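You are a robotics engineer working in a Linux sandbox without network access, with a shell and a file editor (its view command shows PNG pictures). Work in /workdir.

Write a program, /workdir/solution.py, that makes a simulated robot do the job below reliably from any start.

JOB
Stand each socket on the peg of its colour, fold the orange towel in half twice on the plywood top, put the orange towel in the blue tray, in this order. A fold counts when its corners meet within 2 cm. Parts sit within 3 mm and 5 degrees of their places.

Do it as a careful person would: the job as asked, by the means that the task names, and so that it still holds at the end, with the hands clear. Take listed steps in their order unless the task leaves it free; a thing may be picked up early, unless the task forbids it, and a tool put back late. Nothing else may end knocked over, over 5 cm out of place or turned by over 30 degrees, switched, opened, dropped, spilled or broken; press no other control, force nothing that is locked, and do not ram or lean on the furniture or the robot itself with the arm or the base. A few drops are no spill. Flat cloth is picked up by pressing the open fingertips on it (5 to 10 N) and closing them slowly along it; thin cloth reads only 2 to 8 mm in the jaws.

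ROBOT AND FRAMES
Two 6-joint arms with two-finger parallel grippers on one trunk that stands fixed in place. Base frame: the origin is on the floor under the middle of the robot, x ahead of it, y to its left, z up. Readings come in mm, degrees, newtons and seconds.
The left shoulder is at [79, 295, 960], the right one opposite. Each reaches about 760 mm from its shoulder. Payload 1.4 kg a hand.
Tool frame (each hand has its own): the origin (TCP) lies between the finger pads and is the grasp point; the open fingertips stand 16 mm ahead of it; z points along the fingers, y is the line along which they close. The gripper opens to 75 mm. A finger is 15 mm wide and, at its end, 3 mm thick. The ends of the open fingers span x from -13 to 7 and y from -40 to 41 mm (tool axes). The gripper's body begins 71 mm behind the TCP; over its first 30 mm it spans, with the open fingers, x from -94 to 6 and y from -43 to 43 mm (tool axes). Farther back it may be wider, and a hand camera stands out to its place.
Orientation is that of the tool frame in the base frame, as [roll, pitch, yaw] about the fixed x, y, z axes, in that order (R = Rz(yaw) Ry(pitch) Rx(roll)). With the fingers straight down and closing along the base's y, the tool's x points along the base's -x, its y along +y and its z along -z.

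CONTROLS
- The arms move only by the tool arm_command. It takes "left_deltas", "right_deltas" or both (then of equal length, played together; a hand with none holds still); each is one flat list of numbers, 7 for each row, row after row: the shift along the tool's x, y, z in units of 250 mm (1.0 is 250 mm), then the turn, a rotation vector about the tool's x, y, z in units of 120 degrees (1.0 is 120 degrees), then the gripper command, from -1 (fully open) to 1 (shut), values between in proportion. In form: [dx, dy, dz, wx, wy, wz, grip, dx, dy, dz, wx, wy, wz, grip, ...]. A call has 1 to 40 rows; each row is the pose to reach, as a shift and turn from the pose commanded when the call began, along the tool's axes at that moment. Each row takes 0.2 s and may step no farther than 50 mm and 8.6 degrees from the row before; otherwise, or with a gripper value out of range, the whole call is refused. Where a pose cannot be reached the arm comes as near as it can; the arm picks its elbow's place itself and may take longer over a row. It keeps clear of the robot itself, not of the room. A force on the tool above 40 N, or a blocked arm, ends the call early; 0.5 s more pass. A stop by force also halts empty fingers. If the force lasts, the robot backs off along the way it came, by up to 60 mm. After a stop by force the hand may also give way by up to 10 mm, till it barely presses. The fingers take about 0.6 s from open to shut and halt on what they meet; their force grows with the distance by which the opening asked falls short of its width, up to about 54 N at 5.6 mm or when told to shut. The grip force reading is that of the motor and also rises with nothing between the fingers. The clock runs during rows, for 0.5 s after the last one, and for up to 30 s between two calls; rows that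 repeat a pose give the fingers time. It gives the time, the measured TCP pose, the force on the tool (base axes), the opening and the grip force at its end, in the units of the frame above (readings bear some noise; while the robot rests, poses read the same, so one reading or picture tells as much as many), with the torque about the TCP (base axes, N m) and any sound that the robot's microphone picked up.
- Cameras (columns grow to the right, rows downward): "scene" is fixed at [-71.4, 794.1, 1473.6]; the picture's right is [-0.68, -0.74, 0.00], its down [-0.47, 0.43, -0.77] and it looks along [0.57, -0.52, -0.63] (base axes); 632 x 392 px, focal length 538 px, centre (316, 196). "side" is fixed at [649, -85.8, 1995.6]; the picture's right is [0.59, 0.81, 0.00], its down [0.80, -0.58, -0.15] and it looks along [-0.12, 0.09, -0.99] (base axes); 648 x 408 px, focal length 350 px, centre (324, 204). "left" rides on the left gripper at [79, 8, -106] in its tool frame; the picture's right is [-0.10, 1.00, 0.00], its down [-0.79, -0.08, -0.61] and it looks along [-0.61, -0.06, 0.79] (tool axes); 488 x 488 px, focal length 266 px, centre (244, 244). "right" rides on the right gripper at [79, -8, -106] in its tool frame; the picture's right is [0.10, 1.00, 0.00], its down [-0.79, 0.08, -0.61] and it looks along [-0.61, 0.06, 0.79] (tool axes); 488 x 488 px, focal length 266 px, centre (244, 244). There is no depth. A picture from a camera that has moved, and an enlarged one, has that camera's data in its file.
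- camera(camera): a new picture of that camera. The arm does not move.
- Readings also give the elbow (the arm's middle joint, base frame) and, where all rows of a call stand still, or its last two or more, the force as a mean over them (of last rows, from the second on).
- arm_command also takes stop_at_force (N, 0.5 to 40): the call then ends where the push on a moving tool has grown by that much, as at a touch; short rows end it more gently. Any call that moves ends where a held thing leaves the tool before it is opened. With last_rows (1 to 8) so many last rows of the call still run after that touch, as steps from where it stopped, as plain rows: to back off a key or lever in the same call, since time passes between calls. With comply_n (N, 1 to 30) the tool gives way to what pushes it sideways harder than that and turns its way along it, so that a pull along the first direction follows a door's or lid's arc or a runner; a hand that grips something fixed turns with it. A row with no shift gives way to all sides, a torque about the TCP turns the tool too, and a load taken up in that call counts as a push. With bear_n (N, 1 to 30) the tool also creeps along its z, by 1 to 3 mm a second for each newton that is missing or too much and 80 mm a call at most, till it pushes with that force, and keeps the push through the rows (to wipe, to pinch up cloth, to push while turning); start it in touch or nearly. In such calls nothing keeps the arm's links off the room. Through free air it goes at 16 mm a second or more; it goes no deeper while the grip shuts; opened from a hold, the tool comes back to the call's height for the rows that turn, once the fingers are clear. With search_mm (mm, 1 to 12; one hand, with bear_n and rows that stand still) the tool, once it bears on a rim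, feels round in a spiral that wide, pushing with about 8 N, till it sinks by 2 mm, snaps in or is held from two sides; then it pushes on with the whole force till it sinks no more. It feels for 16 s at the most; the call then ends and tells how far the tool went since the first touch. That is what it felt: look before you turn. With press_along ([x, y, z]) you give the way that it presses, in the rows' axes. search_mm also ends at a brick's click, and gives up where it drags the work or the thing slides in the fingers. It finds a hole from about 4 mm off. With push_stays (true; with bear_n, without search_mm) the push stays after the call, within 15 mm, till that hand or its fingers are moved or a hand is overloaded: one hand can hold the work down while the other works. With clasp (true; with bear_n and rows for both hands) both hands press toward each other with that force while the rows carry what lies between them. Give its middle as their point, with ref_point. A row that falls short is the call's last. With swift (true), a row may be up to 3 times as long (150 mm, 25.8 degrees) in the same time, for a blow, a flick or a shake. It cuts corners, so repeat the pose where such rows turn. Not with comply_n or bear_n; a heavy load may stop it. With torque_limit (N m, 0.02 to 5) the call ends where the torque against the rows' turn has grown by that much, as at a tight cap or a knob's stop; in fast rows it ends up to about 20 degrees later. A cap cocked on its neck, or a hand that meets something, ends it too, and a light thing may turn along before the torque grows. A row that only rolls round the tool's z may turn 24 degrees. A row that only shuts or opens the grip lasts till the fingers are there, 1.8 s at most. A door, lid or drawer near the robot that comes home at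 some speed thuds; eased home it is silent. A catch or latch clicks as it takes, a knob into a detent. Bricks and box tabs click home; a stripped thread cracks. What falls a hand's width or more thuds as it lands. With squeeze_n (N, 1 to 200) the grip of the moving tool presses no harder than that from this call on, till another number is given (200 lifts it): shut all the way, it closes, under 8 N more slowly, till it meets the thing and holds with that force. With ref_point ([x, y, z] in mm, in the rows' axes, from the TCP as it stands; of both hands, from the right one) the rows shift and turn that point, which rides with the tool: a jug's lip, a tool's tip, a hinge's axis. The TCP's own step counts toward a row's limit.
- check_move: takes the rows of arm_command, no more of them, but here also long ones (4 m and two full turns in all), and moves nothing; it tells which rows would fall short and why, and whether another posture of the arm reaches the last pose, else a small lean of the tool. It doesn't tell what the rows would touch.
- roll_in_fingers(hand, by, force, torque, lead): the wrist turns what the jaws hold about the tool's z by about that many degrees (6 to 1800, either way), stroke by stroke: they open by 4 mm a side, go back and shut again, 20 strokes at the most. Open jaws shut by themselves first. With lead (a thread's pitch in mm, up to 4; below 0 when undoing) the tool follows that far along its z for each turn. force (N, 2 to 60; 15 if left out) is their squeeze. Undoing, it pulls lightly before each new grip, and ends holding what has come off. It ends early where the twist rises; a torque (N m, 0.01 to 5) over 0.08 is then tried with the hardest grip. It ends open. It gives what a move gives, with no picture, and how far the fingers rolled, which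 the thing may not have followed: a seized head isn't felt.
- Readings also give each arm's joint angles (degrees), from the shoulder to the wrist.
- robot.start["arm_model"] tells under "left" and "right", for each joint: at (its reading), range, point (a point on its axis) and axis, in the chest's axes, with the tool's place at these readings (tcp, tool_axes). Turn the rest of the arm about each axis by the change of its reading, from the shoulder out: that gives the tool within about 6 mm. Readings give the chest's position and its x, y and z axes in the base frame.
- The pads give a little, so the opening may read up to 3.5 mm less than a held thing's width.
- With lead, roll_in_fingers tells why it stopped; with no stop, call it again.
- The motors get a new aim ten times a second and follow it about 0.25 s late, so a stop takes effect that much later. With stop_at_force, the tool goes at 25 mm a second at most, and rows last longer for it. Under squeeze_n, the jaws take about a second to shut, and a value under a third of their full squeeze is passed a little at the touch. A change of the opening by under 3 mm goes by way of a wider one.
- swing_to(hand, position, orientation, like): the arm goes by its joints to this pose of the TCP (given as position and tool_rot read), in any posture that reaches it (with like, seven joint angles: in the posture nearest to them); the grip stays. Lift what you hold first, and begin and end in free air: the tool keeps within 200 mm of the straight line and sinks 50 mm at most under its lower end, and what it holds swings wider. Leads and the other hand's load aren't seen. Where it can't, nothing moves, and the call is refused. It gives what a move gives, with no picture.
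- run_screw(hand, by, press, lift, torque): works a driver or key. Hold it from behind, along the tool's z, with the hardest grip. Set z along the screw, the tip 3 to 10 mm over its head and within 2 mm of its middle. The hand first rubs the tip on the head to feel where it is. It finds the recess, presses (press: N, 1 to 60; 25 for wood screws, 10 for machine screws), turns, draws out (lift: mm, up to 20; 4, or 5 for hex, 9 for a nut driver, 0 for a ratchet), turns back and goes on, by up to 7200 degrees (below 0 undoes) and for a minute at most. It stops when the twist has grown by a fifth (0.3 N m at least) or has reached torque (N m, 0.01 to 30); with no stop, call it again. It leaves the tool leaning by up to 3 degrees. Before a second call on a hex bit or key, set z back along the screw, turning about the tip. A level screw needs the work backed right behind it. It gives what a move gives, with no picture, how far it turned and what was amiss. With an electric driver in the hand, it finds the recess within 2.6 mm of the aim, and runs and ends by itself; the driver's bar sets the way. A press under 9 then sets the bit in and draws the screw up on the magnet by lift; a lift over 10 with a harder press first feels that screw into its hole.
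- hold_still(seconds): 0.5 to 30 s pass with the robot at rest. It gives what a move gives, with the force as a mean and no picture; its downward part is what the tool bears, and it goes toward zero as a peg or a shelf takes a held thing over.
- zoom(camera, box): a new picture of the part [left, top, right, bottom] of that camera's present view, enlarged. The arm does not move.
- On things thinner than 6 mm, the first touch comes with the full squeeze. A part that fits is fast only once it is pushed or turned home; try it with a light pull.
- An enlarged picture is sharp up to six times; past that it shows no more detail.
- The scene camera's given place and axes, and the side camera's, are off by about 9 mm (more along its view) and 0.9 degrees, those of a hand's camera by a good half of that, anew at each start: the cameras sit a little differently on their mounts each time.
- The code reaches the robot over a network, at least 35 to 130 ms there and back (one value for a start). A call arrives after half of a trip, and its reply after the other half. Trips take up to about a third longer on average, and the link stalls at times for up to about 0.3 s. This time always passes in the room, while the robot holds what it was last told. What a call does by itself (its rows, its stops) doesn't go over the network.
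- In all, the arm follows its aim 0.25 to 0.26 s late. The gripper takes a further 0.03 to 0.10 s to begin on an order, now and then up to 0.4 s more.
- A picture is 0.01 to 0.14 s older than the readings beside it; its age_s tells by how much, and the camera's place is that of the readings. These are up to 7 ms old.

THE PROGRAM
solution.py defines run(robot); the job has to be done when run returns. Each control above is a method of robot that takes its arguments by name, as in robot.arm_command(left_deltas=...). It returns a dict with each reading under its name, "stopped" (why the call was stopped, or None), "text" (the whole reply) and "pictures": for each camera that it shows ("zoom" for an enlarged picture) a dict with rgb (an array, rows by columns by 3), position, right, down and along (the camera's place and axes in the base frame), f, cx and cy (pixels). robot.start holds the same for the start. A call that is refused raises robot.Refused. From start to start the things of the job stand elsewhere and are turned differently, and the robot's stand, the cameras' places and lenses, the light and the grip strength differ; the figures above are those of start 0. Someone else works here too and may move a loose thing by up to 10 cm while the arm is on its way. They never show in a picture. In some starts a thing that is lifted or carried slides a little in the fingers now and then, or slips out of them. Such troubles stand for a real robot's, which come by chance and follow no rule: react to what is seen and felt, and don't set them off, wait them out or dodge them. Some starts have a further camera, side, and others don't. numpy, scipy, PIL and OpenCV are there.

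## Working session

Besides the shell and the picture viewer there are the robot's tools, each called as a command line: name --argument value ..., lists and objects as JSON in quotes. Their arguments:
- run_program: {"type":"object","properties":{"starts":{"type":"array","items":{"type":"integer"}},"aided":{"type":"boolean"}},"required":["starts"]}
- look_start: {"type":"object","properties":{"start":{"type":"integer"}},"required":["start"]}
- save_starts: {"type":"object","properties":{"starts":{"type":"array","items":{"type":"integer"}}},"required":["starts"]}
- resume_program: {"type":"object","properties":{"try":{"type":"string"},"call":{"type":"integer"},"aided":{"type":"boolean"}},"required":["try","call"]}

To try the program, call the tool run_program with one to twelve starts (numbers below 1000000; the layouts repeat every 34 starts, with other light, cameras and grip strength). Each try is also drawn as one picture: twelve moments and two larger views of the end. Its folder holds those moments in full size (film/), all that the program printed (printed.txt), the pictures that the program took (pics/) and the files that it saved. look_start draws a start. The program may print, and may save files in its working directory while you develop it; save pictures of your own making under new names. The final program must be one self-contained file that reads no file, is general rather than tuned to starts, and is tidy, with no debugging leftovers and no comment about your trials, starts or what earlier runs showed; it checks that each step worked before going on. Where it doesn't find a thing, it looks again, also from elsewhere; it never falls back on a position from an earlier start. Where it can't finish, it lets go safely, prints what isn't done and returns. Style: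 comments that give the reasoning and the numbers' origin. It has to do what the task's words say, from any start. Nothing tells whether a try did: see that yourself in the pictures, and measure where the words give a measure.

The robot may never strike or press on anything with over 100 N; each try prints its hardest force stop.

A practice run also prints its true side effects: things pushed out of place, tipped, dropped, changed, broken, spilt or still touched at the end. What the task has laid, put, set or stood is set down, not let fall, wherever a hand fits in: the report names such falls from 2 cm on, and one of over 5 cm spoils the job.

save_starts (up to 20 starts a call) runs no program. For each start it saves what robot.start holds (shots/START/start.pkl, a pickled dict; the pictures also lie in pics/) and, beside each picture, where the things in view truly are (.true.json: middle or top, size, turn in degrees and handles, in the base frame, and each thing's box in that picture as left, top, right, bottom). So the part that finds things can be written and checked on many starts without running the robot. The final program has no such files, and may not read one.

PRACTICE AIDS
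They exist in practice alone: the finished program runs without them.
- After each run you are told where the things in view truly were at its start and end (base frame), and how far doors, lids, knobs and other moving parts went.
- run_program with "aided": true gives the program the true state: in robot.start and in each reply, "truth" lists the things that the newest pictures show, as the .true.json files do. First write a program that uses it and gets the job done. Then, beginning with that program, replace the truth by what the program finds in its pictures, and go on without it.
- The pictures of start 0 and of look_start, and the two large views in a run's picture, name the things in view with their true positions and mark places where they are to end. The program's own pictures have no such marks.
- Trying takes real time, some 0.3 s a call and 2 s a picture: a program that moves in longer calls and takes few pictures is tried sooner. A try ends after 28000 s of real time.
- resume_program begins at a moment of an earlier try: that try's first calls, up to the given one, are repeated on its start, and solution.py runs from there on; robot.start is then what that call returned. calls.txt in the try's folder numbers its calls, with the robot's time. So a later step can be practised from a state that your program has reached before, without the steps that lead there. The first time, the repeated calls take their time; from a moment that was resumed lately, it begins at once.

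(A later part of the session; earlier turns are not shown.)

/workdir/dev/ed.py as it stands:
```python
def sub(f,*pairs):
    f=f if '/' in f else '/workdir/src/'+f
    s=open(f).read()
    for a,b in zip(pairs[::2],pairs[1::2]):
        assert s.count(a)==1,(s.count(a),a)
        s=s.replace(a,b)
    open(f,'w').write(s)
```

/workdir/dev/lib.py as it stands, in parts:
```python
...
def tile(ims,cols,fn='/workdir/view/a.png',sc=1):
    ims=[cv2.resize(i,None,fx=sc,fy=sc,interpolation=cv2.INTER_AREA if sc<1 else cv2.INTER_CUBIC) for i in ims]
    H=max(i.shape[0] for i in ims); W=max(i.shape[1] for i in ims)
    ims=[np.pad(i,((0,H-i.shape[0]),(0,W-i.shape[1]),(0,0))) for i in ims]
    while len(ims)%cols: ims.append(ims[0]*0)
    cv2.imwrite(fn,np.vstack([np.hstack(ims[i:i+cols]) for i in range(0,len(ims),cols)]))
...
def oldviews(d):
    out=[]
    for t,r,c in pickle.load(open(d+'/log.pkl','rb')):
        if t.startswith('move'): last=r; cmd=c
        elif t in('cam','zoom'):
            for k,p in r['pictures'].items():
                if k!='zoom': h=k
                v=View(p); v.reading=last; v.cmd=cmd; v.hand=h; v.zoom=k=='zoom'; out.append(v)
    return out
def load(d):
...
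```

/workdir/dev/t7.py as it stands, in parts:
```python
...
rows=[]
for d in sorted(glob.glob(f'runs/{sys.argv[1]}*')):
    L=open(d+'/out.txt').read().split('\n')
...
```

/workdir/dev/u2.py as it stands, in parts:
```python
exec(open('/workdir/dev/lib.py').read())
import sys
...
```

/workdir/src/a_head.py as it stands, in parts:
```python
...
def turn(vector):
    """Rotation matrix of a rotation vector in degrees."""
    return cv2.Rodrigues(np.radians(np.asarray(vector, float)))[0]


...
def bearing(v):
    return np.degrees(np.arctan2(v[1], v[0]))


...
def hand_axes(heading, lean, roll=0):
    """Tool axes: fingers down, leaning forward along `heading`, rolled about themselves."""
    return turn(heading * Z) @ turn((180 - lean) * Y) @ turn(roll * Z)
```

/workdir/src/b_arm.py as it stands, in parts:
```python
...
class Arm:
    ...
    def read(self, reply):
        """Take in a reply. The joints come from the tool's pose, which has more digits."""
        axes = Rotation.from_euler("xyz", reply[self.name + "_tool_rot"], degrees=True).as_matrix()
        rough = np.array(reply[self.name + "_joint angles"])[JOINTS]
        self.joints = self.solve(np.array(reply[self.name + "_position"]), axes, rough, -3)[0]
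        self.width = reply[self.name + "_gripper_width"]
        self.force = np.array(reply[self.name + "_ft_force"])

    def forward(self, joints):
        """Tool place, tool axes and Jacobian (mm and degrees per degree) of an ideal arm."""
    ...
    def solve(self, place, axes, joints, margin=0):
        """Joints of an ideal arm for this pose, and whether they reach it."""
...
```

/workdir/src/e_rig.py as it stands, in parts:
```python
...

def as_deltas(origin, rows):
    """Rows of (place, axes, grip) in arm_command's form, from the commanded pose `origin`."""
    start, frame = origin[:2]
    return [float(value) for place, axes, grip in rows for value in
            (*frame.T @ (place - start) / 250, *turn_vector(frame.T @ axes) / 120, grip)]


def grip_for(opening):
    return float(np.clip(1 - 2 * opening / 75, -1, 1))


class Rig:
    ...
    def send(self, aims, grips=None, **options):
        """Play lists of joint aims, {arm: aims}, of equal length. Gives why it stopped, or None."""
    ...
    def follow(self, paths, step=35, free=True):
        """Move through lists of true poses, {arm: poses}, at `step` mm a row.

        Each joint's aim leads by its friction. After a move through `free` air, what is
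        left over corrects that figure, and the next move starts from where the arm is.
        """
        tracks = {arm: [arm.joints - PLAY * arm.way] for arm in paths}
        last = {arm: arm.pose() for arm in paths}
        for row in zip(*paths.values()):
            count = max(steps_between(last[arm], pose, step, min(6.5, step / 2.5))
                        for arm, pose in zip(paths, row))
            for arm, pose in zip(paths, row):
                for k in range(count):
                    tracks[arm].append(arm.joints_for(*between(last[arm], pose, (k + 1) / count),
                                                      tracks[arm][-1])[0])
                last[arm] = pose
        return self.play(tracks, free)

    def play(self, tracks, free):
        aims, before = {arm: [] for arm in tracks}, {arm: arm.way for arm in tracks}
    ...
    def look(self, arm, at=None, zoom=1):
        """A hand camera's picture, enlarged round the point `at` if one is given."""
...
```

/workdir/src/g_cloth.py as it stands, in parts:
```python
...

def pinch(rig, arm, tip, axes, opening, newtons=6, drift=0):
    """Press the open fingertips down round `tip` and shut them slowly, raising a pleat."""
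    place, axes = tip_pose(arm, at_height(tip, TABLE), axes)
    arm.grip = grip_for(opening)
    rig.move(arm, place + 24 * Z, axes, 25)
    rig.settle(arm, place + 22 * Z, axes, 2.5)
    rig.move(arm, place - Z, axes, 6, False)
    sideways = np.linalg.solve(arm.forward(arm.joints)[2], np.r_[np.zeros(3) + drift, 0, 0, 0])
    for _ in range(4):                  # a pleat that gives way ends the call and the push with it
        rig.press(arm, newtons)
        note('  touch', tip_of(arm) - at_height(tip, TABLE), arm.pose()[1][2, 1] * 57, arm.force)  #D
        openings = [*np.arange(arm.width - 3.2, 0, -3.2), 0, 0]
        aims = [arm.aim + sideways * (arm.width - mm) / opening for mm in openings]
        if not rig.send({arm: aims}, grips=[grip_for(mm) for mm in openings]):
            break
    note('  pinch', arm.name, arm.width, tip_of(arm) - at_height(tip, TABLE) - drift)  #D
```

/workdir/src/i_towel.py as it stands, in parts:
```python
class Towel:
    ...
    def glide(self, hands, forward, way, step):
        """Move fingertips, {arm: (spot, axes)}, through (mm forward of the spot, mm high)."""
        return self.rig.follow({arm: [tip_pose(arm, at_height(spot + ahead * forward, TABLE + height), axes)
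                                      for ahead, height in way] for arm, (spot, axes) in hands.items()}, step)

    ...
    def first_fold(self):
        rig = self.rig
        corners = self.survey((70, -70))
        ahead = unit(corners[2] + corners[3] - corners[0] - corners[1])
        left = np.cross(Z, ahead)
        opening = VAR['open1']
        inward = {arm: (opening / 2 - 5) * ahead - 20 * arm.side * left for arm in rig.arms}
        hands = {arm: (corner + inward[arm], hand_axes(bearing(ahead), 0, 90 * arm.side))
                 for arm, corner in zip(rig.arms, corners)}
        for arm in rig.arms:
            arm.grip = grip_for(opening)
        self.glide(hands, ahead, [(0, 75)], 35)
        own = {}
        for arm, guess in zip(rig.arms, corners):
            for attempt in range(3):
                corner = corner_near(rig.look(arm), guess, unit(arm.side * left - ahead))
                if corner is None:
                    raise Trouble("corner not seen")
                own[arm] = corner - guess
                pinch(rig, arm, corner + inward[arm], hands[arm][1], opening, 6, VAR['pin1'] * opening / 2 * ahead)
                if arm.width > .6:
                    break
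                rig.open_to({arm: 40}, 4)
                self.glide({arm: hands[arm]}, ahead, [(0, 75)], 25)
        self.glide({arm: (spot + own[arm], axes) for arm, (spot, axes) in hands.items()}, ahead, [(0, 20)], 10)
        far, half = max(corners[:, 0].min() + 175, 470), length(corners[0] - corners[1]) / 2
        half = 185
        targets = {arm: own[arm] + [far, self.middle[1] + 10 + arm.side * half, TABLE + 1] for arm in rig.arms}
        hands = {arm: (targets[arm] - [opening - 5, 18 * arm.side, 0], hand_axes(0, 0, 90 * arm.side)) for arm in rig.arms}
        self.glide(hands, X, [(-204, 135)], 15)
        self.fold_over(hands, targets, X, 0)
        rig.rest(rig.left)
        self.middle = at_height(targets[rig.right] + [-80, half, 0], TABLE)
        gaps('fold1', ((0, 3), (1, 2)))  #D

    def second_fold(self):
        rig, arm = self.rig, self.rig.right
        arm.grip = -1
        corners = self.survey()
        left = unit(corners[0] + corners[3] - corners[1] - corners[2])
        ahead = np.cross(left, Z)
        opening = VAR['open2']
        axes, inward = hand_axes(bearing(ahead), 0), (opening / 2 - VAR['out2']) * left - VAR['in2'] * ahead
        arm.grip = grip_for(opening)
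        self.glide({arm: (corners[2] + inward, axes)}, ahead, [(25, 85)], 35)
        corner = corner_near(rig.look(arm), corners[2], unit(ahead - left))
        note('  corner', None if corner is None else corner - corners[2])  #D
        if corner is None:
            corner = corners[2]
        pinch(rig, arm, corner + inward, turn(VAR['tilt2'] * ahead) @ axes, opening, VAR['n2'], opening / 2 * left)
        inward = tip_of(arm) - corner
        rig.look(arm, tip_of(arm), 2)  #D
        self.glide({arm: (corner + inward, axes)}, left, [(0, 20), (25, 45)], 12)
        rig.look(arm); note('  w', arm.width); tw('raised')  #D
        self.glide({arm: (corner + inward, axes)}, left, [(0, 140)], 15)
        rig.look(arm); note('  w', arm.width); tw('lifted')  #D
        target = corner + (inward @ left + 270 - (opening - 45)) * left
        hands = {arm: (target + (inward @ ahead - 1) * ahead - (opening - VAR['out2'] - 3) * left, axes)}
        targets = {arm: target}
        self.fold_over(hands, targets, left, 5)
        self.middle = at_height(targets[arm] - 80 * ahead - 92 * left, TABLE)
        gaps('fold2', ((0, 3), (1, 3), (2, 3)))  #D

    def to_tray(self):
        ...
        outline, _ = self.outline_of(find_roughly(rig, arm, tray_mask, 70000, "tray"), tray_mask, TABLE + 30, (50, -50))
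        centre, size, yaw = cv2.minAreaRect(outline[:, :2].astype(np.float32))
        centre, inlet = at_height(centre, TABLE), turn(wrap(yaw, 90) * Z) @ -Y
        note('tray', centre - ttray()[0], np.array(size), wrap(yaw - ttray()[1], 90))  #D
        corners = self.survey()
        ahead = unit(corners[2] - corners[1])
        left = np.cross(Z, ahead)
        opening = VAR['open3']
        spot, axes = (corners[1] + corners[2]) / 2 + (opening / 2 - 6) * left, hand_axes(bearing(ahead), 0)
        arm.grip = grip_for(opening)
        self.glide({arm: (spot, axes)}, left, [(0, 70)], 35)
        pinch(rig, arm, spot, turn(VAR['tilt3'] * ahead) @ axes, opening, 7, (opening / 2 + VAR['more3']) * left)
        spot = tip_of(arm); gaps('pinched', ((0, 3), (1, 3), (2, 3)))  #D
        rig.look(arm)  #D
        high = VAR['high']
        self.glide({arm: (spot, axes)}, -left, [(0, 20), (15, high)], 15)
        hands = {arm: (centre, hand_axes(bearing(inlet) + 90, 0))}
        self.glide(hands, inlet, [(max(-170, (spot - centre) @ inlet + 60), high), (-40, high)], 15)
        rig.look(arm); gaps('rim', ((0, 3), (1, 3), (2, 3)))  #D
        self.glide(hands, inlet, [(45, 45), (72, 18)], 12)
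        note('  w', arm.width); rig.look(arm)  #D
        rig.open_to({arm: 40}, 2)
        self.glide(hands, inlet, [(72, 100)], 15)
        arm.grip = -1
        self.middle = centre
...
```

View /workdir/view/a.png

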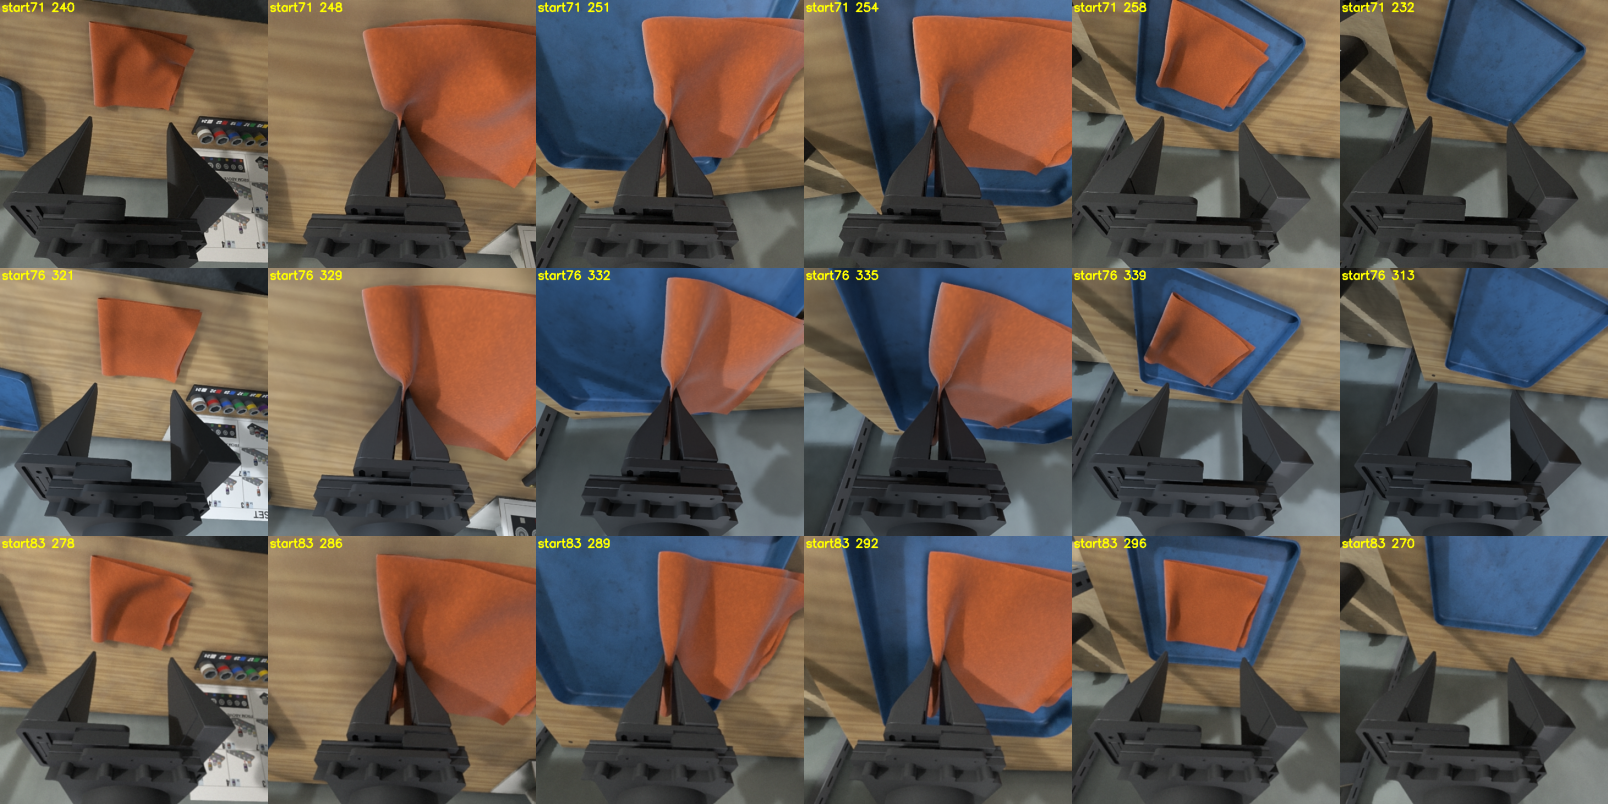

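```bash
cd /workdir && wc dev/e*.py | cat; tail -n 45 dev/e6.py | cut -c1-220; echo ------; tail -n 14 dev/e7.py | cut -c1-250; echo -----; head -c 900 dev/e10.py; echo; head -c 900 dev/e11.py
```

```text
   25   137  1374 dev/e1.py
   18    30   912 dev/e10.py
   18    29   956 dev/e11.py
   27    54  1205 dev/e12.py
   15    65   875 dev/e2.py
   27   162  1530 dev/e3.py
   24    68  1524 dev/e4.py
   57   213  3244 dev/e5.py
   29    86  1763 dev/e6.py
   72   247  5581 dev/e7.py
    9    11   283 dev/e8.py
   27    67  1473 dev/e9.py
    7    18   221 dev/ed.py
  355  1187 20941 total
import random
TIP=np.array([4,0,16.])
def run(robot):
    rig=Rig(spy(robot)); rnd=random.Random(int(robot.start['pictures']['scene']['rgb'].sum()))
    try:
        rig.rest(*rig.arms)
        towel=find_roughly(rig,cloth_mask,117000,'towel')
        arm=rig.right
        calibrate_on_towel(rig,arm,towel)
        for k in range(10):
            C=own()
            u=unit(C[2]-C[1]); v=np.cross(Z,u); c=C[1]
            mode=rnd.choice(['along','along','across','edge']); opening=rnd.choice([28,40,55]); F=rnd.choice([4,8]); rate=rnd.choice([1.5,4])
            lean=rnd.choice([0,25]); roll=0 if mode=='along' else 90
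            inset={'along':12,'across':opening/2+6,'edge':opening/2-5}[mode]
            R=hand_axes(bearing(u)+roll,lean if roll==0 else lean*.6,0); arm.grip=grip_for(opening)
            rig.move(arm,c+90*Z+30*v+25*u,R)
            s=corner_near(rig.look(arm),c,unit(-v-u))
            tip=at_height((c if s is None else s)+(opening/2+10 if roll==0 else 28)*v+inset*u,TABLE); p=tip-R@TIP
            rig.move(arm,p+12*Z,R,25); rig.settle({arm:(p+10*Z,R)},2)
            rig.move(arm,p-2*Z,R,5,False); rig.press([arm],F); f=arm.force[2]; z=arm.pose()[0][2]-p[2]
            ws=np.r_[np.arange(opening,0,-rate),0,0]
            r=SPY.arm_command(right_deltas=[x for w in ws for x in (0,0,0,0,0,0,grip_for(w))]); arm.read(r); arm.grip=1.
            if r['stopped']: arm.aim=arm.joints
            w0=arm.width; rig.look(arm,tip,2.5)
            rig.move(arm,p+50*Z,R,12); w1=arm.width; rig.look(arm,tip+50*Z,2)
            print(mode,'op',opening,'F',F,'rate',rate,'lean',lean,'f %.0f z %.0f'%(f,z),'w',w0,w1,arm.reaches(p,R))
            rig.move(arm,p+6*Z,R,20); rig.open_to({arm:opening},1); rig.move(arm,p+50*Z,R,25)
    finally: dump()
------
        rig.rest(arm); F=tw('fold2'); print('   gaps',(F-F[3])[:3,:2].tolist()); snap(F[3]-80*u-90*v,90)
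        rig.look_at(arm,F[3]-80*u-90*v,330,0)
        tr=SPY.tr['blue tray']; tc=T[arm](np.array(tr.get('top') or tr['centre'])); yaw=wrap(tr['yaw'],90); tv=turn(yaw*Z)@Y; tu=turn(yaw*Z)@X
        a,b,roll={'low':(0,-65,0),'high':(0,-65,0),'centre':(-55,-68,45),'corner':(55,65,45)}[carry]
        mid=T[arm](F[3]-80*u-92*v); tip=mid+a*u+b*v; R=hand_axes(bearing(u),0,roll); R2=hand_axes(yaw,0,roll); arm.grip=grip_for(55)
        rig.move(arm,*tip_pose(arm,tip+70*Z,R)); pinch(rig,arm,tip,R,55,8); print('w',arm.width); rig.look(arm)
        end=tc+a*tu+b*tv; d=unit(a*tu+b*tv)
        if carry=='low': way=[(tip+25*Z,R),(tip+75*Z-10*v,R),(end-170*d+90*Z,R2),(end-40*d+60*Z,R2),(end+16*Z,R2)]
        else:
            n=2*length(end-tc)+15; way=[(tip+25*Z,R),(mid+(n+50)*Z,R),(end-(n+10)*d+(n+50)*Z,R2),(end-n*d+n*Z,R2),(end-.4*n*d+.55*n*Z,R2),(end+16*Z,R2)]
        rig.follow({arm:[tip_pose(arm,*w) for w in way[:3]]},15); tw('carried'); print('w',arm.width); snap(way[2][0]-60*Z,130); rig.look(arm)
        rig.follow({arm:[tip_pose(arm,*w) for w in way[3:]]},12); rig.open_to({arm:45},2); rig.move(arm,*tip_pose(arm,end+120*Z,R2),15)
        rig.look_at(arm,tc,380,0); F=tw('end'); print('   gaps',(F-F[3])[:3,:2].tolist())
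    finally: dump()
-----
KEYS=[(41,-419),(-107,-407),(-16,-394),(-91,-384),(-29,-419),(-71,-391),(48,-402),(-67,-407),(-2,-403),(23,-363),(42,-397),(-80,-390)]
def run(robot):
    global VAR
    rig=Rig(spy(robot)); quiet()
    k=int(np.argmin(length(np.array(KEYS)-layout())))
    VAR=dict(brush=(50,35)[k%2],open2=(50,60)[k//6],out2=5,tilt2=(0,2,4)[k%3],n2=7,open3=60,high=(55,75)[k//3%2]); print(k,VAR)
    try:
        rig.rest(*rig.arms)
        towel=find_roughly(rig,rig.left,cloth_mask,117000,'towel')
        rail=calibrate_on_rail(rig,rig.left,towel)
        Sockets(rig,rig.left,rail).run()
        rig.rest(rig.left)
        towel=find_roughly(rig,rig.right,cloth_mask,117000,'towel')
        calibrate_on_towel(rig,rig.right,towel)
        t=Towel(rig,towel); t.first_fold(); t.second_fold(); t.to_tray(); rig.rest(*rig.arms)
    except Exception:
        import traceback; print(traceback.format_exc())
    fina
KEYS=[(41,-419),(-107,-407),(-16,-394),(-91,-384),(-29,-419),(-71,-391),(48,-402),(-67,-407),(-2,-403),(23,-363),(42,-397),(-80,-390)]
def run(robot):
    global VAR
    rig=Rig(spy(robot)); quiet()
    k=int(np.argmin(length(np.array(KEYS)-layout())))
    hows=[(-2,0),(-8,0),(-3,4),(3,0)]
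    VAR=dict(brush=50,open2=(32,40,50)[k%3],out2=5,tilt2=5,n2=7,in2=(70,50)[k//6],open3=(32,42,52)[k//2%3],tilt3=(4,7)[k%2],high=60,iron1=(hows[k%4],hows[(k+2)%4]),iron2=hows[k//3]); print(k,VAR)
    try:
        rig.rest(*rig.arms)
        towel=find_roughly(rig,rig.left,cloth_mask,117000,'towel')
        rail=calibrate_on_rail(rig,rig.left,towel)
        rig.rest(rig.left)
        towel=find_roughly(rig,rig.right,cloth_mask,117000,'towel')
        calibrate_on_towel(rig,rig.right,towel)
        t=Towel(rig,towel); t.first_fold(); t.second_fold(); t.to_tray()
    except Exception:
        import trace
```

```bash
cd /workdir && grep -h -E '^(along|across|edge) op' runs/00[5-9]*/printed.txt | sort | cut -c1-80; grep -l 'gaps' runs/*/printed.txt | head -20; for f in runs/008*/printed.txt; do grep -E '^w |gaps|low|high|centre|corner' $f | cut -c1-110 | tr '\n' ';'; echo; done
```

```text
across op 28 F 4 rate 1.5 lean 0 f 5 z 0 w 1.5 0.0 True
across op 28 F 4 rate 4 lean 0 f 6 z 2 w 2.9 2.9 True
across op 28 F 4 rate 4 lean 0 f 9 z 1 w 2.6 2.2 True
across op 28 F 4 rate 4 lean 25 f 6 z 1 w 4.1 1.9 True
across op 28 F 4 rate 4 lean 25 f 8 z 0 w 1.4 1.4 True
across op 28 F 8 rate 1.5 lean 0 f 11 z 0 w 1.7 1.7 True
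across op 28 F 8 rate 1.5 lean 25 f 10 z 1 w 11.7 1.7 True
across op 28 F 8 rate 1.5 lean 25 f 11 z 2 w 2.0 0.0 True
across op 28 F 8 rate 4 lean 0 f 10 z 0 w 19.2 2.0 True
across op 28 F 8 rate 4 lean 25 f 10 z 1 w 1.9 1.9 True
across op 28 F 8 rate 4 lean 25 f 10 z 1 w 2.4 2.4 True
across op 40 F 4 rate 1.5 lean 0 f 6 z 1 w 2.2 2.2 True
across op 40 F 4 rate 1.5 lean 0 f 6 z 2 w 2.3 2.3 True
across op 40 F 4 rate 4 lean 0 f 5 z 0 w 0.0 0.0 True
across op 40 F 8 rate 1.5 lean 0 f 10 z 2 w 2.0 2.0 True
across op 40 F 8 rate 1.5 lean 25 f 12 z 1 w 2.3 2.3 True
across op 55 F 4 rate 1.5 lean 25 f 10 z 2 w 2.9 2.9 True
across op 55 F 4 rate 1.5 lean 25 f 5 z 1 w 2.0 2.0 True
across op 55 F 4 rate 1.5 lean 25 f 6 z 2 w 2.3 2.0 True
across op 55 F 4 rate 4 lean 25 f 6 z 1 w 2.9 2.9 True
across op 55 F 4 rate 4 lean 25 f 8 z 1 w 7.8 3.4 True
along op 28 F 4 rate 1.5 lean 0 f 5 z 2 w 2.9 2.9 True
along op 28 F 4 rate 1.5 lean 25 f 7 z 1 w 1.5 1.1 True
along op 28 F 4 rate 1.5 lean 25 f 7 z 2 w 1.5 0.0 True
along op 28 F 8 rate 1.5 lean 25 f 11 z 1 w 2.0 2.2 True
along op 28 F 8 rate 1.5 lean 25 f 11 z 2 w 1.8 0.0 True
along op 28 F 8 rate 4 lean 0 f 9 z 1 w 2.0 2.0 True
along op 28 F 8 rate 4 lean 0 f 9 z 1 w 3.0 3.0 True
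along op 28 F 8 rate 4 lean 25 f 12 z 1 w 2.6 2.6 True
along op 40 F 4 rate 1.5 lean 0 f 5 z 1 w 2.6 2.6 True
along op 40 F 4 rate 4 lean 0 f 5 z 1 w 2.2 2.2 True
along op 40 F 4 rate 4 lean 25 f 7 z 1 w 2.2 2.2 True
along op 40 F 4 rate 4 lean 25 f 7 z 2 w 2.6 2.6 True
along op 40 F 8 rate 1.5 lean 0 f 8 z 1 w 2.6 2.6 True
along op 40 F 8 rate 1.5 lean 0 f 9 z 2 w 2.9 2.9 True
along op 55 F 4 rate 1.5 lean 0 f 6 z 1 w 2.5 2.5 True
along op 55 F 4 rate 1.5 lean 25 f 8 z 2 w 2.4 2.4 True
along op 55 F 4 rate 4 lean 0 f 6 z 2 w 2.3 2.3 True
along op 55 F 4 rate 4 lean 25 f 8 z 1 w 2.6 2.6 True
along op 55 F 4 rate 4 lean 25 f 8 z 1 w 3.4 3.4 True
along op 55 F 8 rate 1.5 lean 0 f 11 z 2 w 2.3 2.3 True
along op 55 F 8 rate 4 lean 0 f 7 z 1 w 3.2 3.2 True
along op 55 F 8 rate 4 lean 0 f 8 z 2 w 3.2 2.3 True
along op 55 F 8 rate 4 lean 0 f 9 z 1 w 10.1 10.1 True
along op 55 F 8 rate 4 lean 25 f 11 z 2 w 2.6 2.6 True
along op 55 F 8 rate 4 lean 25 f 9 z 1 w 10.0 3.6 True
edge op 28 F 4 rate 1.5 lean 25 f 8 z 2 w 2.0 2.0 True
edge op 28 F 4 rate 4 lean 0 f 6 z 2 w 0.0 0.0 True
edge op 28 F 4 rate 4 lean 25 f 7 z 4 w 2.2 2.2 True
edge op 28 F 8 rate 1.5 lean 0 f 8 z 1 w 16.1 1.8 True
edge op 28 F 8 rate 1.5 lean 0 f 9 z 0 w 1.8 1.8 True
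edge op 40 F 4 rate 1.5 lean 25 f 6 z 0 w 2.2 2.2 True
edge op 40 F 4 rate 4 lean 0 f 6 z 1 w 2.3 2.3 True
edge op 40 F 8 rate 4 lean 25 f 11 z 2 w 2.3 2.3 True
edge op 55 F 4 rate 1.5 lean 0 f 6 z 0 w 2.2 2.2 True
edge op 55 F 4 rate 1.5 lean 0 f 7 z 0 w 2.3 2.3 True
edge op 55 F 4 rate 4 lean 0 f 5 z 1 w 2.4 2.4 True
edge op 55 F 4 rate 4 lean 25 f 7 z 2 w 2.9 2.9 True
edge op 55 F 8 rate 1.5 lean 25 f 11 z -0 w 2.3 2.3 True
edge op 55 F 8 rate 1.5 lean 25 f 9 z 1 w 2.4 2.4 True
runs/009_start10/printed.txt
runs/009_start17/printed.txt
runs/009_start18/printed.txt
runs/009_start22/printed.txt
runs/009_start24/printed.txt
runs/009_start32/printed.txt
runs/009_start7/printed.txt
```

```bash
cd /workdir && for f in runs/009*/printed.txt; do head -1 $f | cut -c1-80; grep -A12 'fold2' $f | grep -v '^  \[' | cut -c1-120 | tr '\n' ';'; echo; done; grep -n 'pinch' dev/e7.py | cut -c1-260
```

```text
[2, 2, 2, 2, 3, 2, 1]
98 fold2 [[513, 66, 743], [496, 9, 743], [561, -109, 736], [501, 95, 736]] 0.32 772.0 {};   gaps [[12.0, -29.0], [-5.0, -86.0], [60.0, -204.0]];w 2.0;110 carried [[560, -234, 737], [574, -265, 759], [619, -353, 813], [538, -211, 736]] 0.17 956.0 {};w 2.0;118 end [[556, -266, 789], [561, -289, 767], [618, -398, 740], [537, -248, 736]] 0.33 789.0 {};   gaps [[19.0, -18.0], [24.0, -41.0], [81.0, -150.0]];
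[2, 2, 2, 2, 0, 1, 2]
111 fold2 [[565, 116, 738], [532, -50, 737], [595, 32, 744], [575, 146, 736]] 0.24 770.0 {};   gaps [[-10.0, -30.0], [-43.0, -196.0], [20.0, -114.0]];w 0.6;124 carried [[558, 46, 737], [621, -253, 836], [685, -83, 736], [534, 121, 736]] 0.52 856.0 {};w 0.3;132 end [[580, -97, 737], [589, -414, 751], [740, -217, 736], [547, -2, 736]] 0.59 780.0 {};   gaps [[33.0, -95.0], [42.0, -412.0], [193.0, -215.0]];
[2, 3, 2, 1, 1, 1, 0]
110 fold2 [[514, 136, 755], [473, 111, 744], [549, -24, 736], [496, 168, 736]] 0.3 767.0 {};   gaps [[18.0, -32.0], [-23.0, -57.0], [53.0, -192.0]];w 2.0;123 carried [[649, -282, 744], [573, -458, 963], [612, -365, 742], [481, -135, 736]] 0.33 976.0 {};w 2.0;131 end [[651, -265, 741], [641, -278, 743], [616, -350, 742], [482, -138, 736]] 0.33 778.0 {};   gaps [[169.0, -127.0], [159.0, -140.0], [134.0, -212.0]];
[1, 1, 2, 1, 2, 2, 0]
98 fold2 [[446, 1, 738], [446, 2, 754], [505, -5, 761], [503, 3, 736]] 0.25 761.0 {};   gaps [[-57.0, -2.0], [-57.0, -1.0], [2.0, -8.0]];w 7.6;115 carried [[509, -384, 766], [503, -375, 773], [568, -361, 808], [563, -402, 772]] 0.07 966.0 {};w 6.8;123 end [[508, -409, 742], [493, -385, 740], [545, -410, 740], [507, -490, 740]] 0.24 768.0 {};   gaps [[1.0, 81.0], [-14.0, 105.0], [38.0, 80.0]];
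[2, 3, 2, 1, 3, 2, 1]
101 fold2 [[496, 27, 739], [498, -23, 746], [475, -136, 763], [516, 53, 736]] 0.22 785.0 {};   gaps [[-20.0, -26.0], [-18.0, -76.0], [-41.0, -189.0]];w 1.5;117 carried [[447, -310, 744], [498, -581, 944], [456, -610, 762], [467, -256, 739]] 0.29 993.0 {};w 1.5;125 end [[447, -309, 739], [578, -413, 740], [490, -589, 760], [467, -255, 736]] 0.34 779.0 {};   gaps [[-20.0, -54.0], [111.0, -158.0], [23.0, -334.0]];
[2, 2, 2, 2, 3, 2, 1]
119 fold2 [[504, 156, 737], [390, -161, 737], [597, -161, 736], [518, 180, 736]] 0.53 780.0 {};   gaps [[-14.0, -24.0], [-128.0, -341.0], [79.0, -341.0]];w 2.9;132 carried [[585, -159, 766], [474, -276, 736], [635, -229, 736], [585, -123, 736]] 0.21 864.0 {};w 2.9;140 end [[608, -310, 743], [531, -344, 740], [645, -290, 740], [628, -259, 740]] 0.32 781.0 {};   gaps [[-20.0, -51.0], [-97.0, -85.0], [17.0, -31.0]];
[2, 2, 2, 2, 1, 0, 2]

[2, 3, 2, 2, 4, 2, 1]
100 fold2 [[497, -42, 740], [489, -109, 748], [437, -242, 736], [512, -23, 736]] 0.24 777.0 {};   gaps [[-15.0, -19.0], [-23.0, -86.0], [-75.0, -219.0]];w 4.8;112 carried [[642, -336, 740], [612, -365, 757], [566, -446, 808], [653, -322, 736]] 0.16 876.0 {};w 4.3;120 end [[611, -459, 744], [580, -507, 754], [495, -640, 740], [620, -442, 740]] 0.25 781.0 {};   gaps [[-9.0, -17.0], [-40.0, -65.0], [-125.0, -198.0]];
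27:                pinch(rig,arm,tips[arm],R[arm],opening); print('w',arm.width)
52:        pinch(rig,arm,tip,R,opening); print('w',arm.width); rig.look(arm)
64:        rig.move(arm,*tip_pose(arm,tip+70*Z,R)); pinch(rig,arm,tip,R,55,8); print('w',arm.width); rig.look(arm)
```

```bash
cd /workdir && python3 - <<'E'
import glob,re,numpy as np
for d in sorted(glob.glob('runs/01[234]*')):
    L=open(d+'/out.txt').read().split('\n'); V=eval(L[0].split(' ',1)[1]); G={}
    for i,l in enumerate(L):
        if ' GAP ' in l: G[l.split()[2]]=np.array([[int(x) for x in g.split()] for g in re.findall(r'\[([^\]]*)\]',l)][:-1]); G[l.split()[2]+'i']=i
    if 'fold2' not in G or abs(G['fold1']).max()>30: continue
    seg=L[G['fold1i']:G['fold2i']]
    sq=lambda s:re.sub(r'\s+',' ',s.split(' ',1)[1])
    print(d[5:],V['open2'],V['tilt2'],'c1',G['fold1'][1][:2],'d12',(G['fold2'][1]-G['fold2'][2])[:2],'c2',G['fold2'][2][:2],*[sq(l) for l in seg if 'touch' in l or 'pinch' in l or ' w ' in l])
E
```

```text
012_start34 50 0 c1 [-8  3] d12 [-3  7] c2 [11 -4]  touch [-0.9 0.7 -0.9] -0.1 [-1.5 0. 7.2]  pinch right 5.0 [-1.9 1.6 -0.7]  w 5.0
012_start36 50 2 c1 [11  6] d12 [-81 205] c2 [  94 -259]  touch [-0.9 0.3 -2.4] 0.96 [-4.9 -1.2 4.8]  pinch right 2.7 [-2.9 -2.3 -2.5]  w 2.7
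012_start39 50 4 c1 [-7  3] d12 [0 5] c2 [17  0]  touch [-1.9 -1.2 -0.9] 3.33 [2.2 0.6 5.5]  pinch right 5.3 [-4.3 -2.1 -0.8]  w 5.3
012_start40 50 0 c1 [-7  2] d12 [-105  167] c2 [ 107 -147]  touch [-1.8 0.3 -0.2] -0.06 [-1.7 0.2 9.1]  pinch right 10.1 [-2.6 2.6 0.1]  w 9.9
012_start43 50 2 c1 [-6  1] d12 [0 5] c2 [20 15]  touch [-1.6 -0.6 -2.4] 1.77 [-1.2 0.2 7.6]  pinch right 4.5 [-3.1 1.1 -1.5]  w 4.3
012_start45 50 4 c1 [-7  4] d12 [-1  7] c2 [ 12 -13]  touch [-1.6 -0.1 0.8] 3.59 [-1.2 1. 8.6]  pinch right 6.5 [-2.6 -0.6 0.6]  w 6.5
012_start46 60 0 c1 [-5  2] d12 [-2 17] c2 [33 -1]  touch [-2.1 0.7 1.3] -0.14 [1.8 0. 8.5]  touch [-3.1 4.4 1.5] 0.58 [1. 0.1 8.3]  pinch right 4.2 [-3.1 4.5 1.6]  w 3.8
012_start47 60 2 c1 [-11   4] d12 [1 5] c2 [  0 -14]  touch [-1.3 1.1 0.2] 1.82 [ 1. -0.7 8.6]  pinch right 4.5 [-2.6 0.9 -0.2]  w 4.5
012_start53 60 4 c1 [-8  4] d12 [1 3] c2 [8 0]  touch [-1.6 -0.2 2.2] 3.84 [1.1 0.9 8.3]  pinch right 4.1 [-5.1 -0.9 1.5]  w 3.8
012_start59 60 0 c1 [-7  5] d12 [-4 18] c2 [  4 -51]  touch [-1.9 -0.1 -1.1] -0.11 [1.4 2. 7.7]  pinch right 3.7 [-4.7 -1.7 -1. ]  w 3.7
012_start65 60 4 c1 [-7  2] d12 [-1 15] c2 [  1 -11]  touch [-1.2 -1.1 -0.5] 3.63 [0.1 0.6 8.5]  pinch right 7.2 [-3.7 -1.7 -0.5]  w 4.0
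013_start34 32 5 c1 [-5  0] d12 [-2 17] c2 [ 3 -5]  touch [ 0.1 0.1 -0.1] 4.68 [1.7 0. 8.9]  pinch right 2.6 [ -8.1 -11.3 3.4]  w 2.6  w 2.6
013_start36 40 5 c1 [0 0] d12 [0 6] c2 [-4  8]  touch [-5. -1. -2.6] 4.4 [-0.9 0.5 6.5]  pinch right 6.5 [ -6.5 -13.4 -2.9]  w 6.5  w 6.5
013_start39 50 5 c1 [-10   1] d12 [-2  4] c2 [-6 -1]  touch [-0.3 -1. -0.4] 4.6 [3.5 0.3 7.3]  pinch right 4.3 [ -5.8 -12.7 -1.2]  w 4.3  w 4.3
013_start40 32 5 c1 [-3 -2] d12 [-2 32] c2 [-6  0]  touch [-0.5 -0.8 -0.2] 4.72 [ 2.9 0.7 10.5]  pinch right 2.2 [-7.8 -9.4 5.9]  w 2.2  w 2.2
013_start43 40 5 c1 [-2  0] d12 [0 5] c2 [-2 13]  touch [-0.6 -1.2 -1. ] 4.56 [0.4 2.4 8.7]  pinch right 2.7 [ -3.5 -13.1 -1.1]  w 2.7  w 2.7
013_start45 50 5 c1 [-4  0] d12 [-2  5] c2 [-16   0]  touch [-2. -0.7 0.8] 4.62 [ 0.1 -0.1 9.7]  pinch right 4.3 [ -6.6 -13.6 0.7]  w 4.3  w 4.3
013_start46 32 5 c1 [-2 -1] d12 [ 5 10] c2 [-4 10]  touch [-2.4 -1. 0.7] 4.59 [-1.5 0. 8.2]  pinch right 8.0 [ -3.4 -17.9 3.6]  w 2.3  w 2.3
013_start47 40 5 c1 [-4  1] d12 [-40 235] c2 [  74 -279]  touch [-1.2 2.7 0.8] 4.63 [-0.1 -0.7 7.3]  pinch right 2.4 [-5.6 -5.6 3.3]  w 2.4  w 2.4
013_start53 50 5 c1 [-4 -2] d12 [0 7] c2 [-3 -1]  touch [-0.5 -0.6 1.6] 4.68 [1.1 0. 8.1]  pinch right 4.3 [ -3.7 -12.7 0.9]  w 4.3  w 4.3
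013_start59 32 5 c1 [-4  2] d12 [ 6 11] c2 [-7 12]  touch [-5.3 -1.5 -3. ] 4.6 [3.1 2.1 7. ]  pinch right 2.6 [ -9.4 -10.6 -2.5]  w 2.6  w 2.6
013_start64 40 5 c1 [-3  1] d12 [-4 12] c2 [3 5]  touch [ 0.3 1.1 -0.9] 4.79 [1.1 0.2 6.4]  pinch right 2.7 [ -2.7 -10.3 -1.1]  w 2.4  w 2.4
013_start65 50 5 c1 [-3 -2] d12 [11 31] c2 [-14 -28]  touch [-2.7 0.5 -0.1] 4.48 [2.9 0.5 7.9]  pinch right 3.2 [ -4.8 -13.2 -0.4]  w 3.2  w 3.2
014_start71 38 0.5 c1 [-5 -1] d12 [-4 13] c2 [-7  5]  touch [-0.7 -0.1 1. ] 0.26 [1.7 0.2 8.2]  pinch right 2.7 [-2.5 -7.2 1.1]  w 2.7  w 2.7
014_start76 46 0.5 c1 [-3  0] d12 [0 7] c2 [-5 -1]  touch [-1.6 0.9 -0.7] 0.56 [ 0.1 -0.3 6.7]  pinch right 4.8 [ -3.4 -11.5 -0.3]  w 4.8  w 4.8
014_start83 54 0.5 c1 [-8 -1] d12 [-10  22] c2 [ 5 -9]  touch [-2.5 0.8 -0.4] 0.58 [-0.2 -0.7 8.9]  pinch right 4.4 [-5.6 -9.1 0. ]  w 4.1  w 4.1
014_start86 54 0.5 c1 [-7 -2] d12 [-2 14] c2 [-9  6]  touch [-4.5 -2.2 0.4] -0.14 [ 0. -1.6 8.5]  pinch right 5.3 [ -7.9 -14.5 0.9]  w 4.9  w 4.9
```

```bash
cd /workdir && cat > dev/u3.py <<'E'
exec(open('/workdir/dev/lib.py').read())
import sys
ims=[]
for d in sorted(glob.glob(f'runs/{sys.argv[1]}*')):
    L=open(d+'/out.txt').read().split('\n'); P=pickle.load(open(d+'/log.pkl','rb'))[1]
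    i=[k for k,l in enumerate(L) if 'GAP fold1' in l][0]; n=[int(l.split()[0]) for l in L[i:] if 'pinch' in l][0]
    l=[p for p in P if p['n']>n][0]
    im=np.ascontiguousarray(l['picture']['rgb'][60:400,80:420,::-1]); cv2.putText(im,f"{d.split('start')[1]} {l['width']}",(3,25),0,.9,(0,255,255),2); ims.append(im)
tile(ims,4,sc=1)
E
python3 dev/u3.py 013
```

```text
(no output)
```

View /workdir/view/a.png

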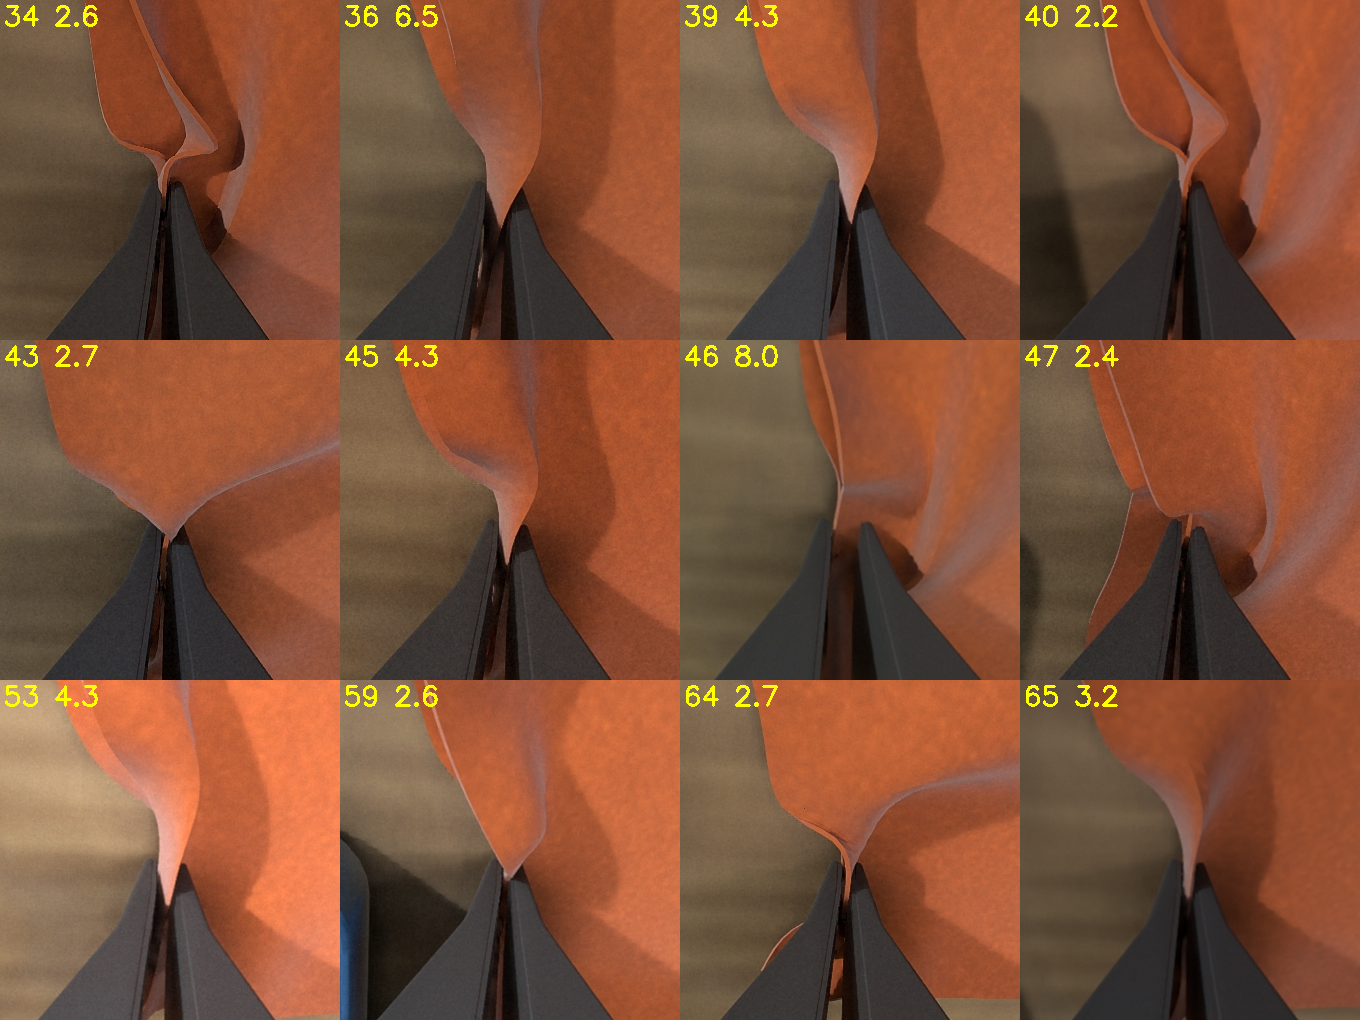

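```bash
cd /workdir && cp -r src src_014 && cat > /tmp/p.py <<'E'
exec(open('/workdir/dev/ed.py').read())
sub('e_rig.py','''        return self.play(tracks, free)

''','''        return self.play(gentle(tracks), free)

''','''def as_deltas(origin, rows):''','''def gentle(tracks):
    """The same joint tracks, {arm: rows}, slowed so that the soft arm is not left swinging:
    no more than 4.5 degrees a row in shoulder and elbow, and eased in and out."""
    strides = np.max([abs(np.diff(track, axis=0))[:, :3].max(1) for track in tracks.values()], 0)
    clock = np.r_[0, np.cumsum(np.maximum(strides / 4.5, 1))]
    times = np.linspace(0, clock[-1], int(clock[-1] + 1.9))
    times = np.sort(np.r_[times, np.array([1 / 3, clock[-1] - 1 / 3])[strides[[0, -1]] > 1.5]])
    return {arm: np.transpose([np.interp(times, clock, angles) for angles in np.transpose(track)])
            for arm, track in tracks.items()}


def as_deltas(origin, rows):''')
sub('g_cloth.py','''newtons=6, drift=0):''','''newtons=6):''','''    sideways = np.linalg.solve(arm.forward(arm.joints)[2], np.r_[np.zeros(3) + drift, 0, 0, 0])
''','','''        aims = [arm.aim + sideways * (arm.width - mm) / opening for mm in openings]
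        if not rig.send({arm: aims}, grips''','''        if not rig.send({arm: [arm.aim] * len(openings)}, grips''',' - drift)  #D',')  #D')
sub('i_towel.py',"- 20 * arm.side * left for","- VAR['in1'] * arm.side * left for",
"opening, 6, VAR['pin1'] * opening / 2 * ahead)","opening, 6)","arm.width > .6","arm.width > 1.7",
"[opening - 5, 18 * arm.side, 0]","[opening - 5, (VAR['in1'] - 2) * arm.side - 3, 0]",
"VAR['n2'], opening / 2 * left)","VAR['n2'])",
'''        self.glide(hands, ahead, [(0, 75)], 35)
        own''','''        self.glide(hands, ahead, [(0, 75)], 35)
        [rig.look(arm) for arm in hands]  #D
        own''',
'''        spot, axes = (corners[1] + corners[2]) / 2 + (opening / 2 - 6) * left, hand_axes(bearing(ahead), 0)
        arm.grip = grip_for(opening)
        self.glide({arm: (spot, axes)}, left, [(0, 70)], 35)
        pinch(rig, arm, spot, turn(VAR['tilt3'] * ahead) @ axes, opening, 7, (opening / 2 + VAR['more3']) * left)
''','''        roll = carry_grip(self, (corners[1] + corners[2]) / 2, ahead, left)
        axes = hand_axes(bearing(ahead), 0, roll)
''',"hand_axes(bearing(inlet) + 90, 0))}","hand_axes(bearing(inlet) + 90, 0, roll))}")
E
python3 /tmp/p.py
python3 - <<'E'
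exec(open('/workdir/dev/lib.py').read())
# where is the hand camera in fold 1?
for side in (1,-1):
    R=hand_axes(0,0,90*side); print(side,R@[79,0,-106],R@[-.61,0,.79])
E
```

```text
1 [ -0.  79. 106.] [ 0.   -0.61 -0.79]
-1 [ -0. -79. 106.] [ 0.    0.61 -0.79]
```

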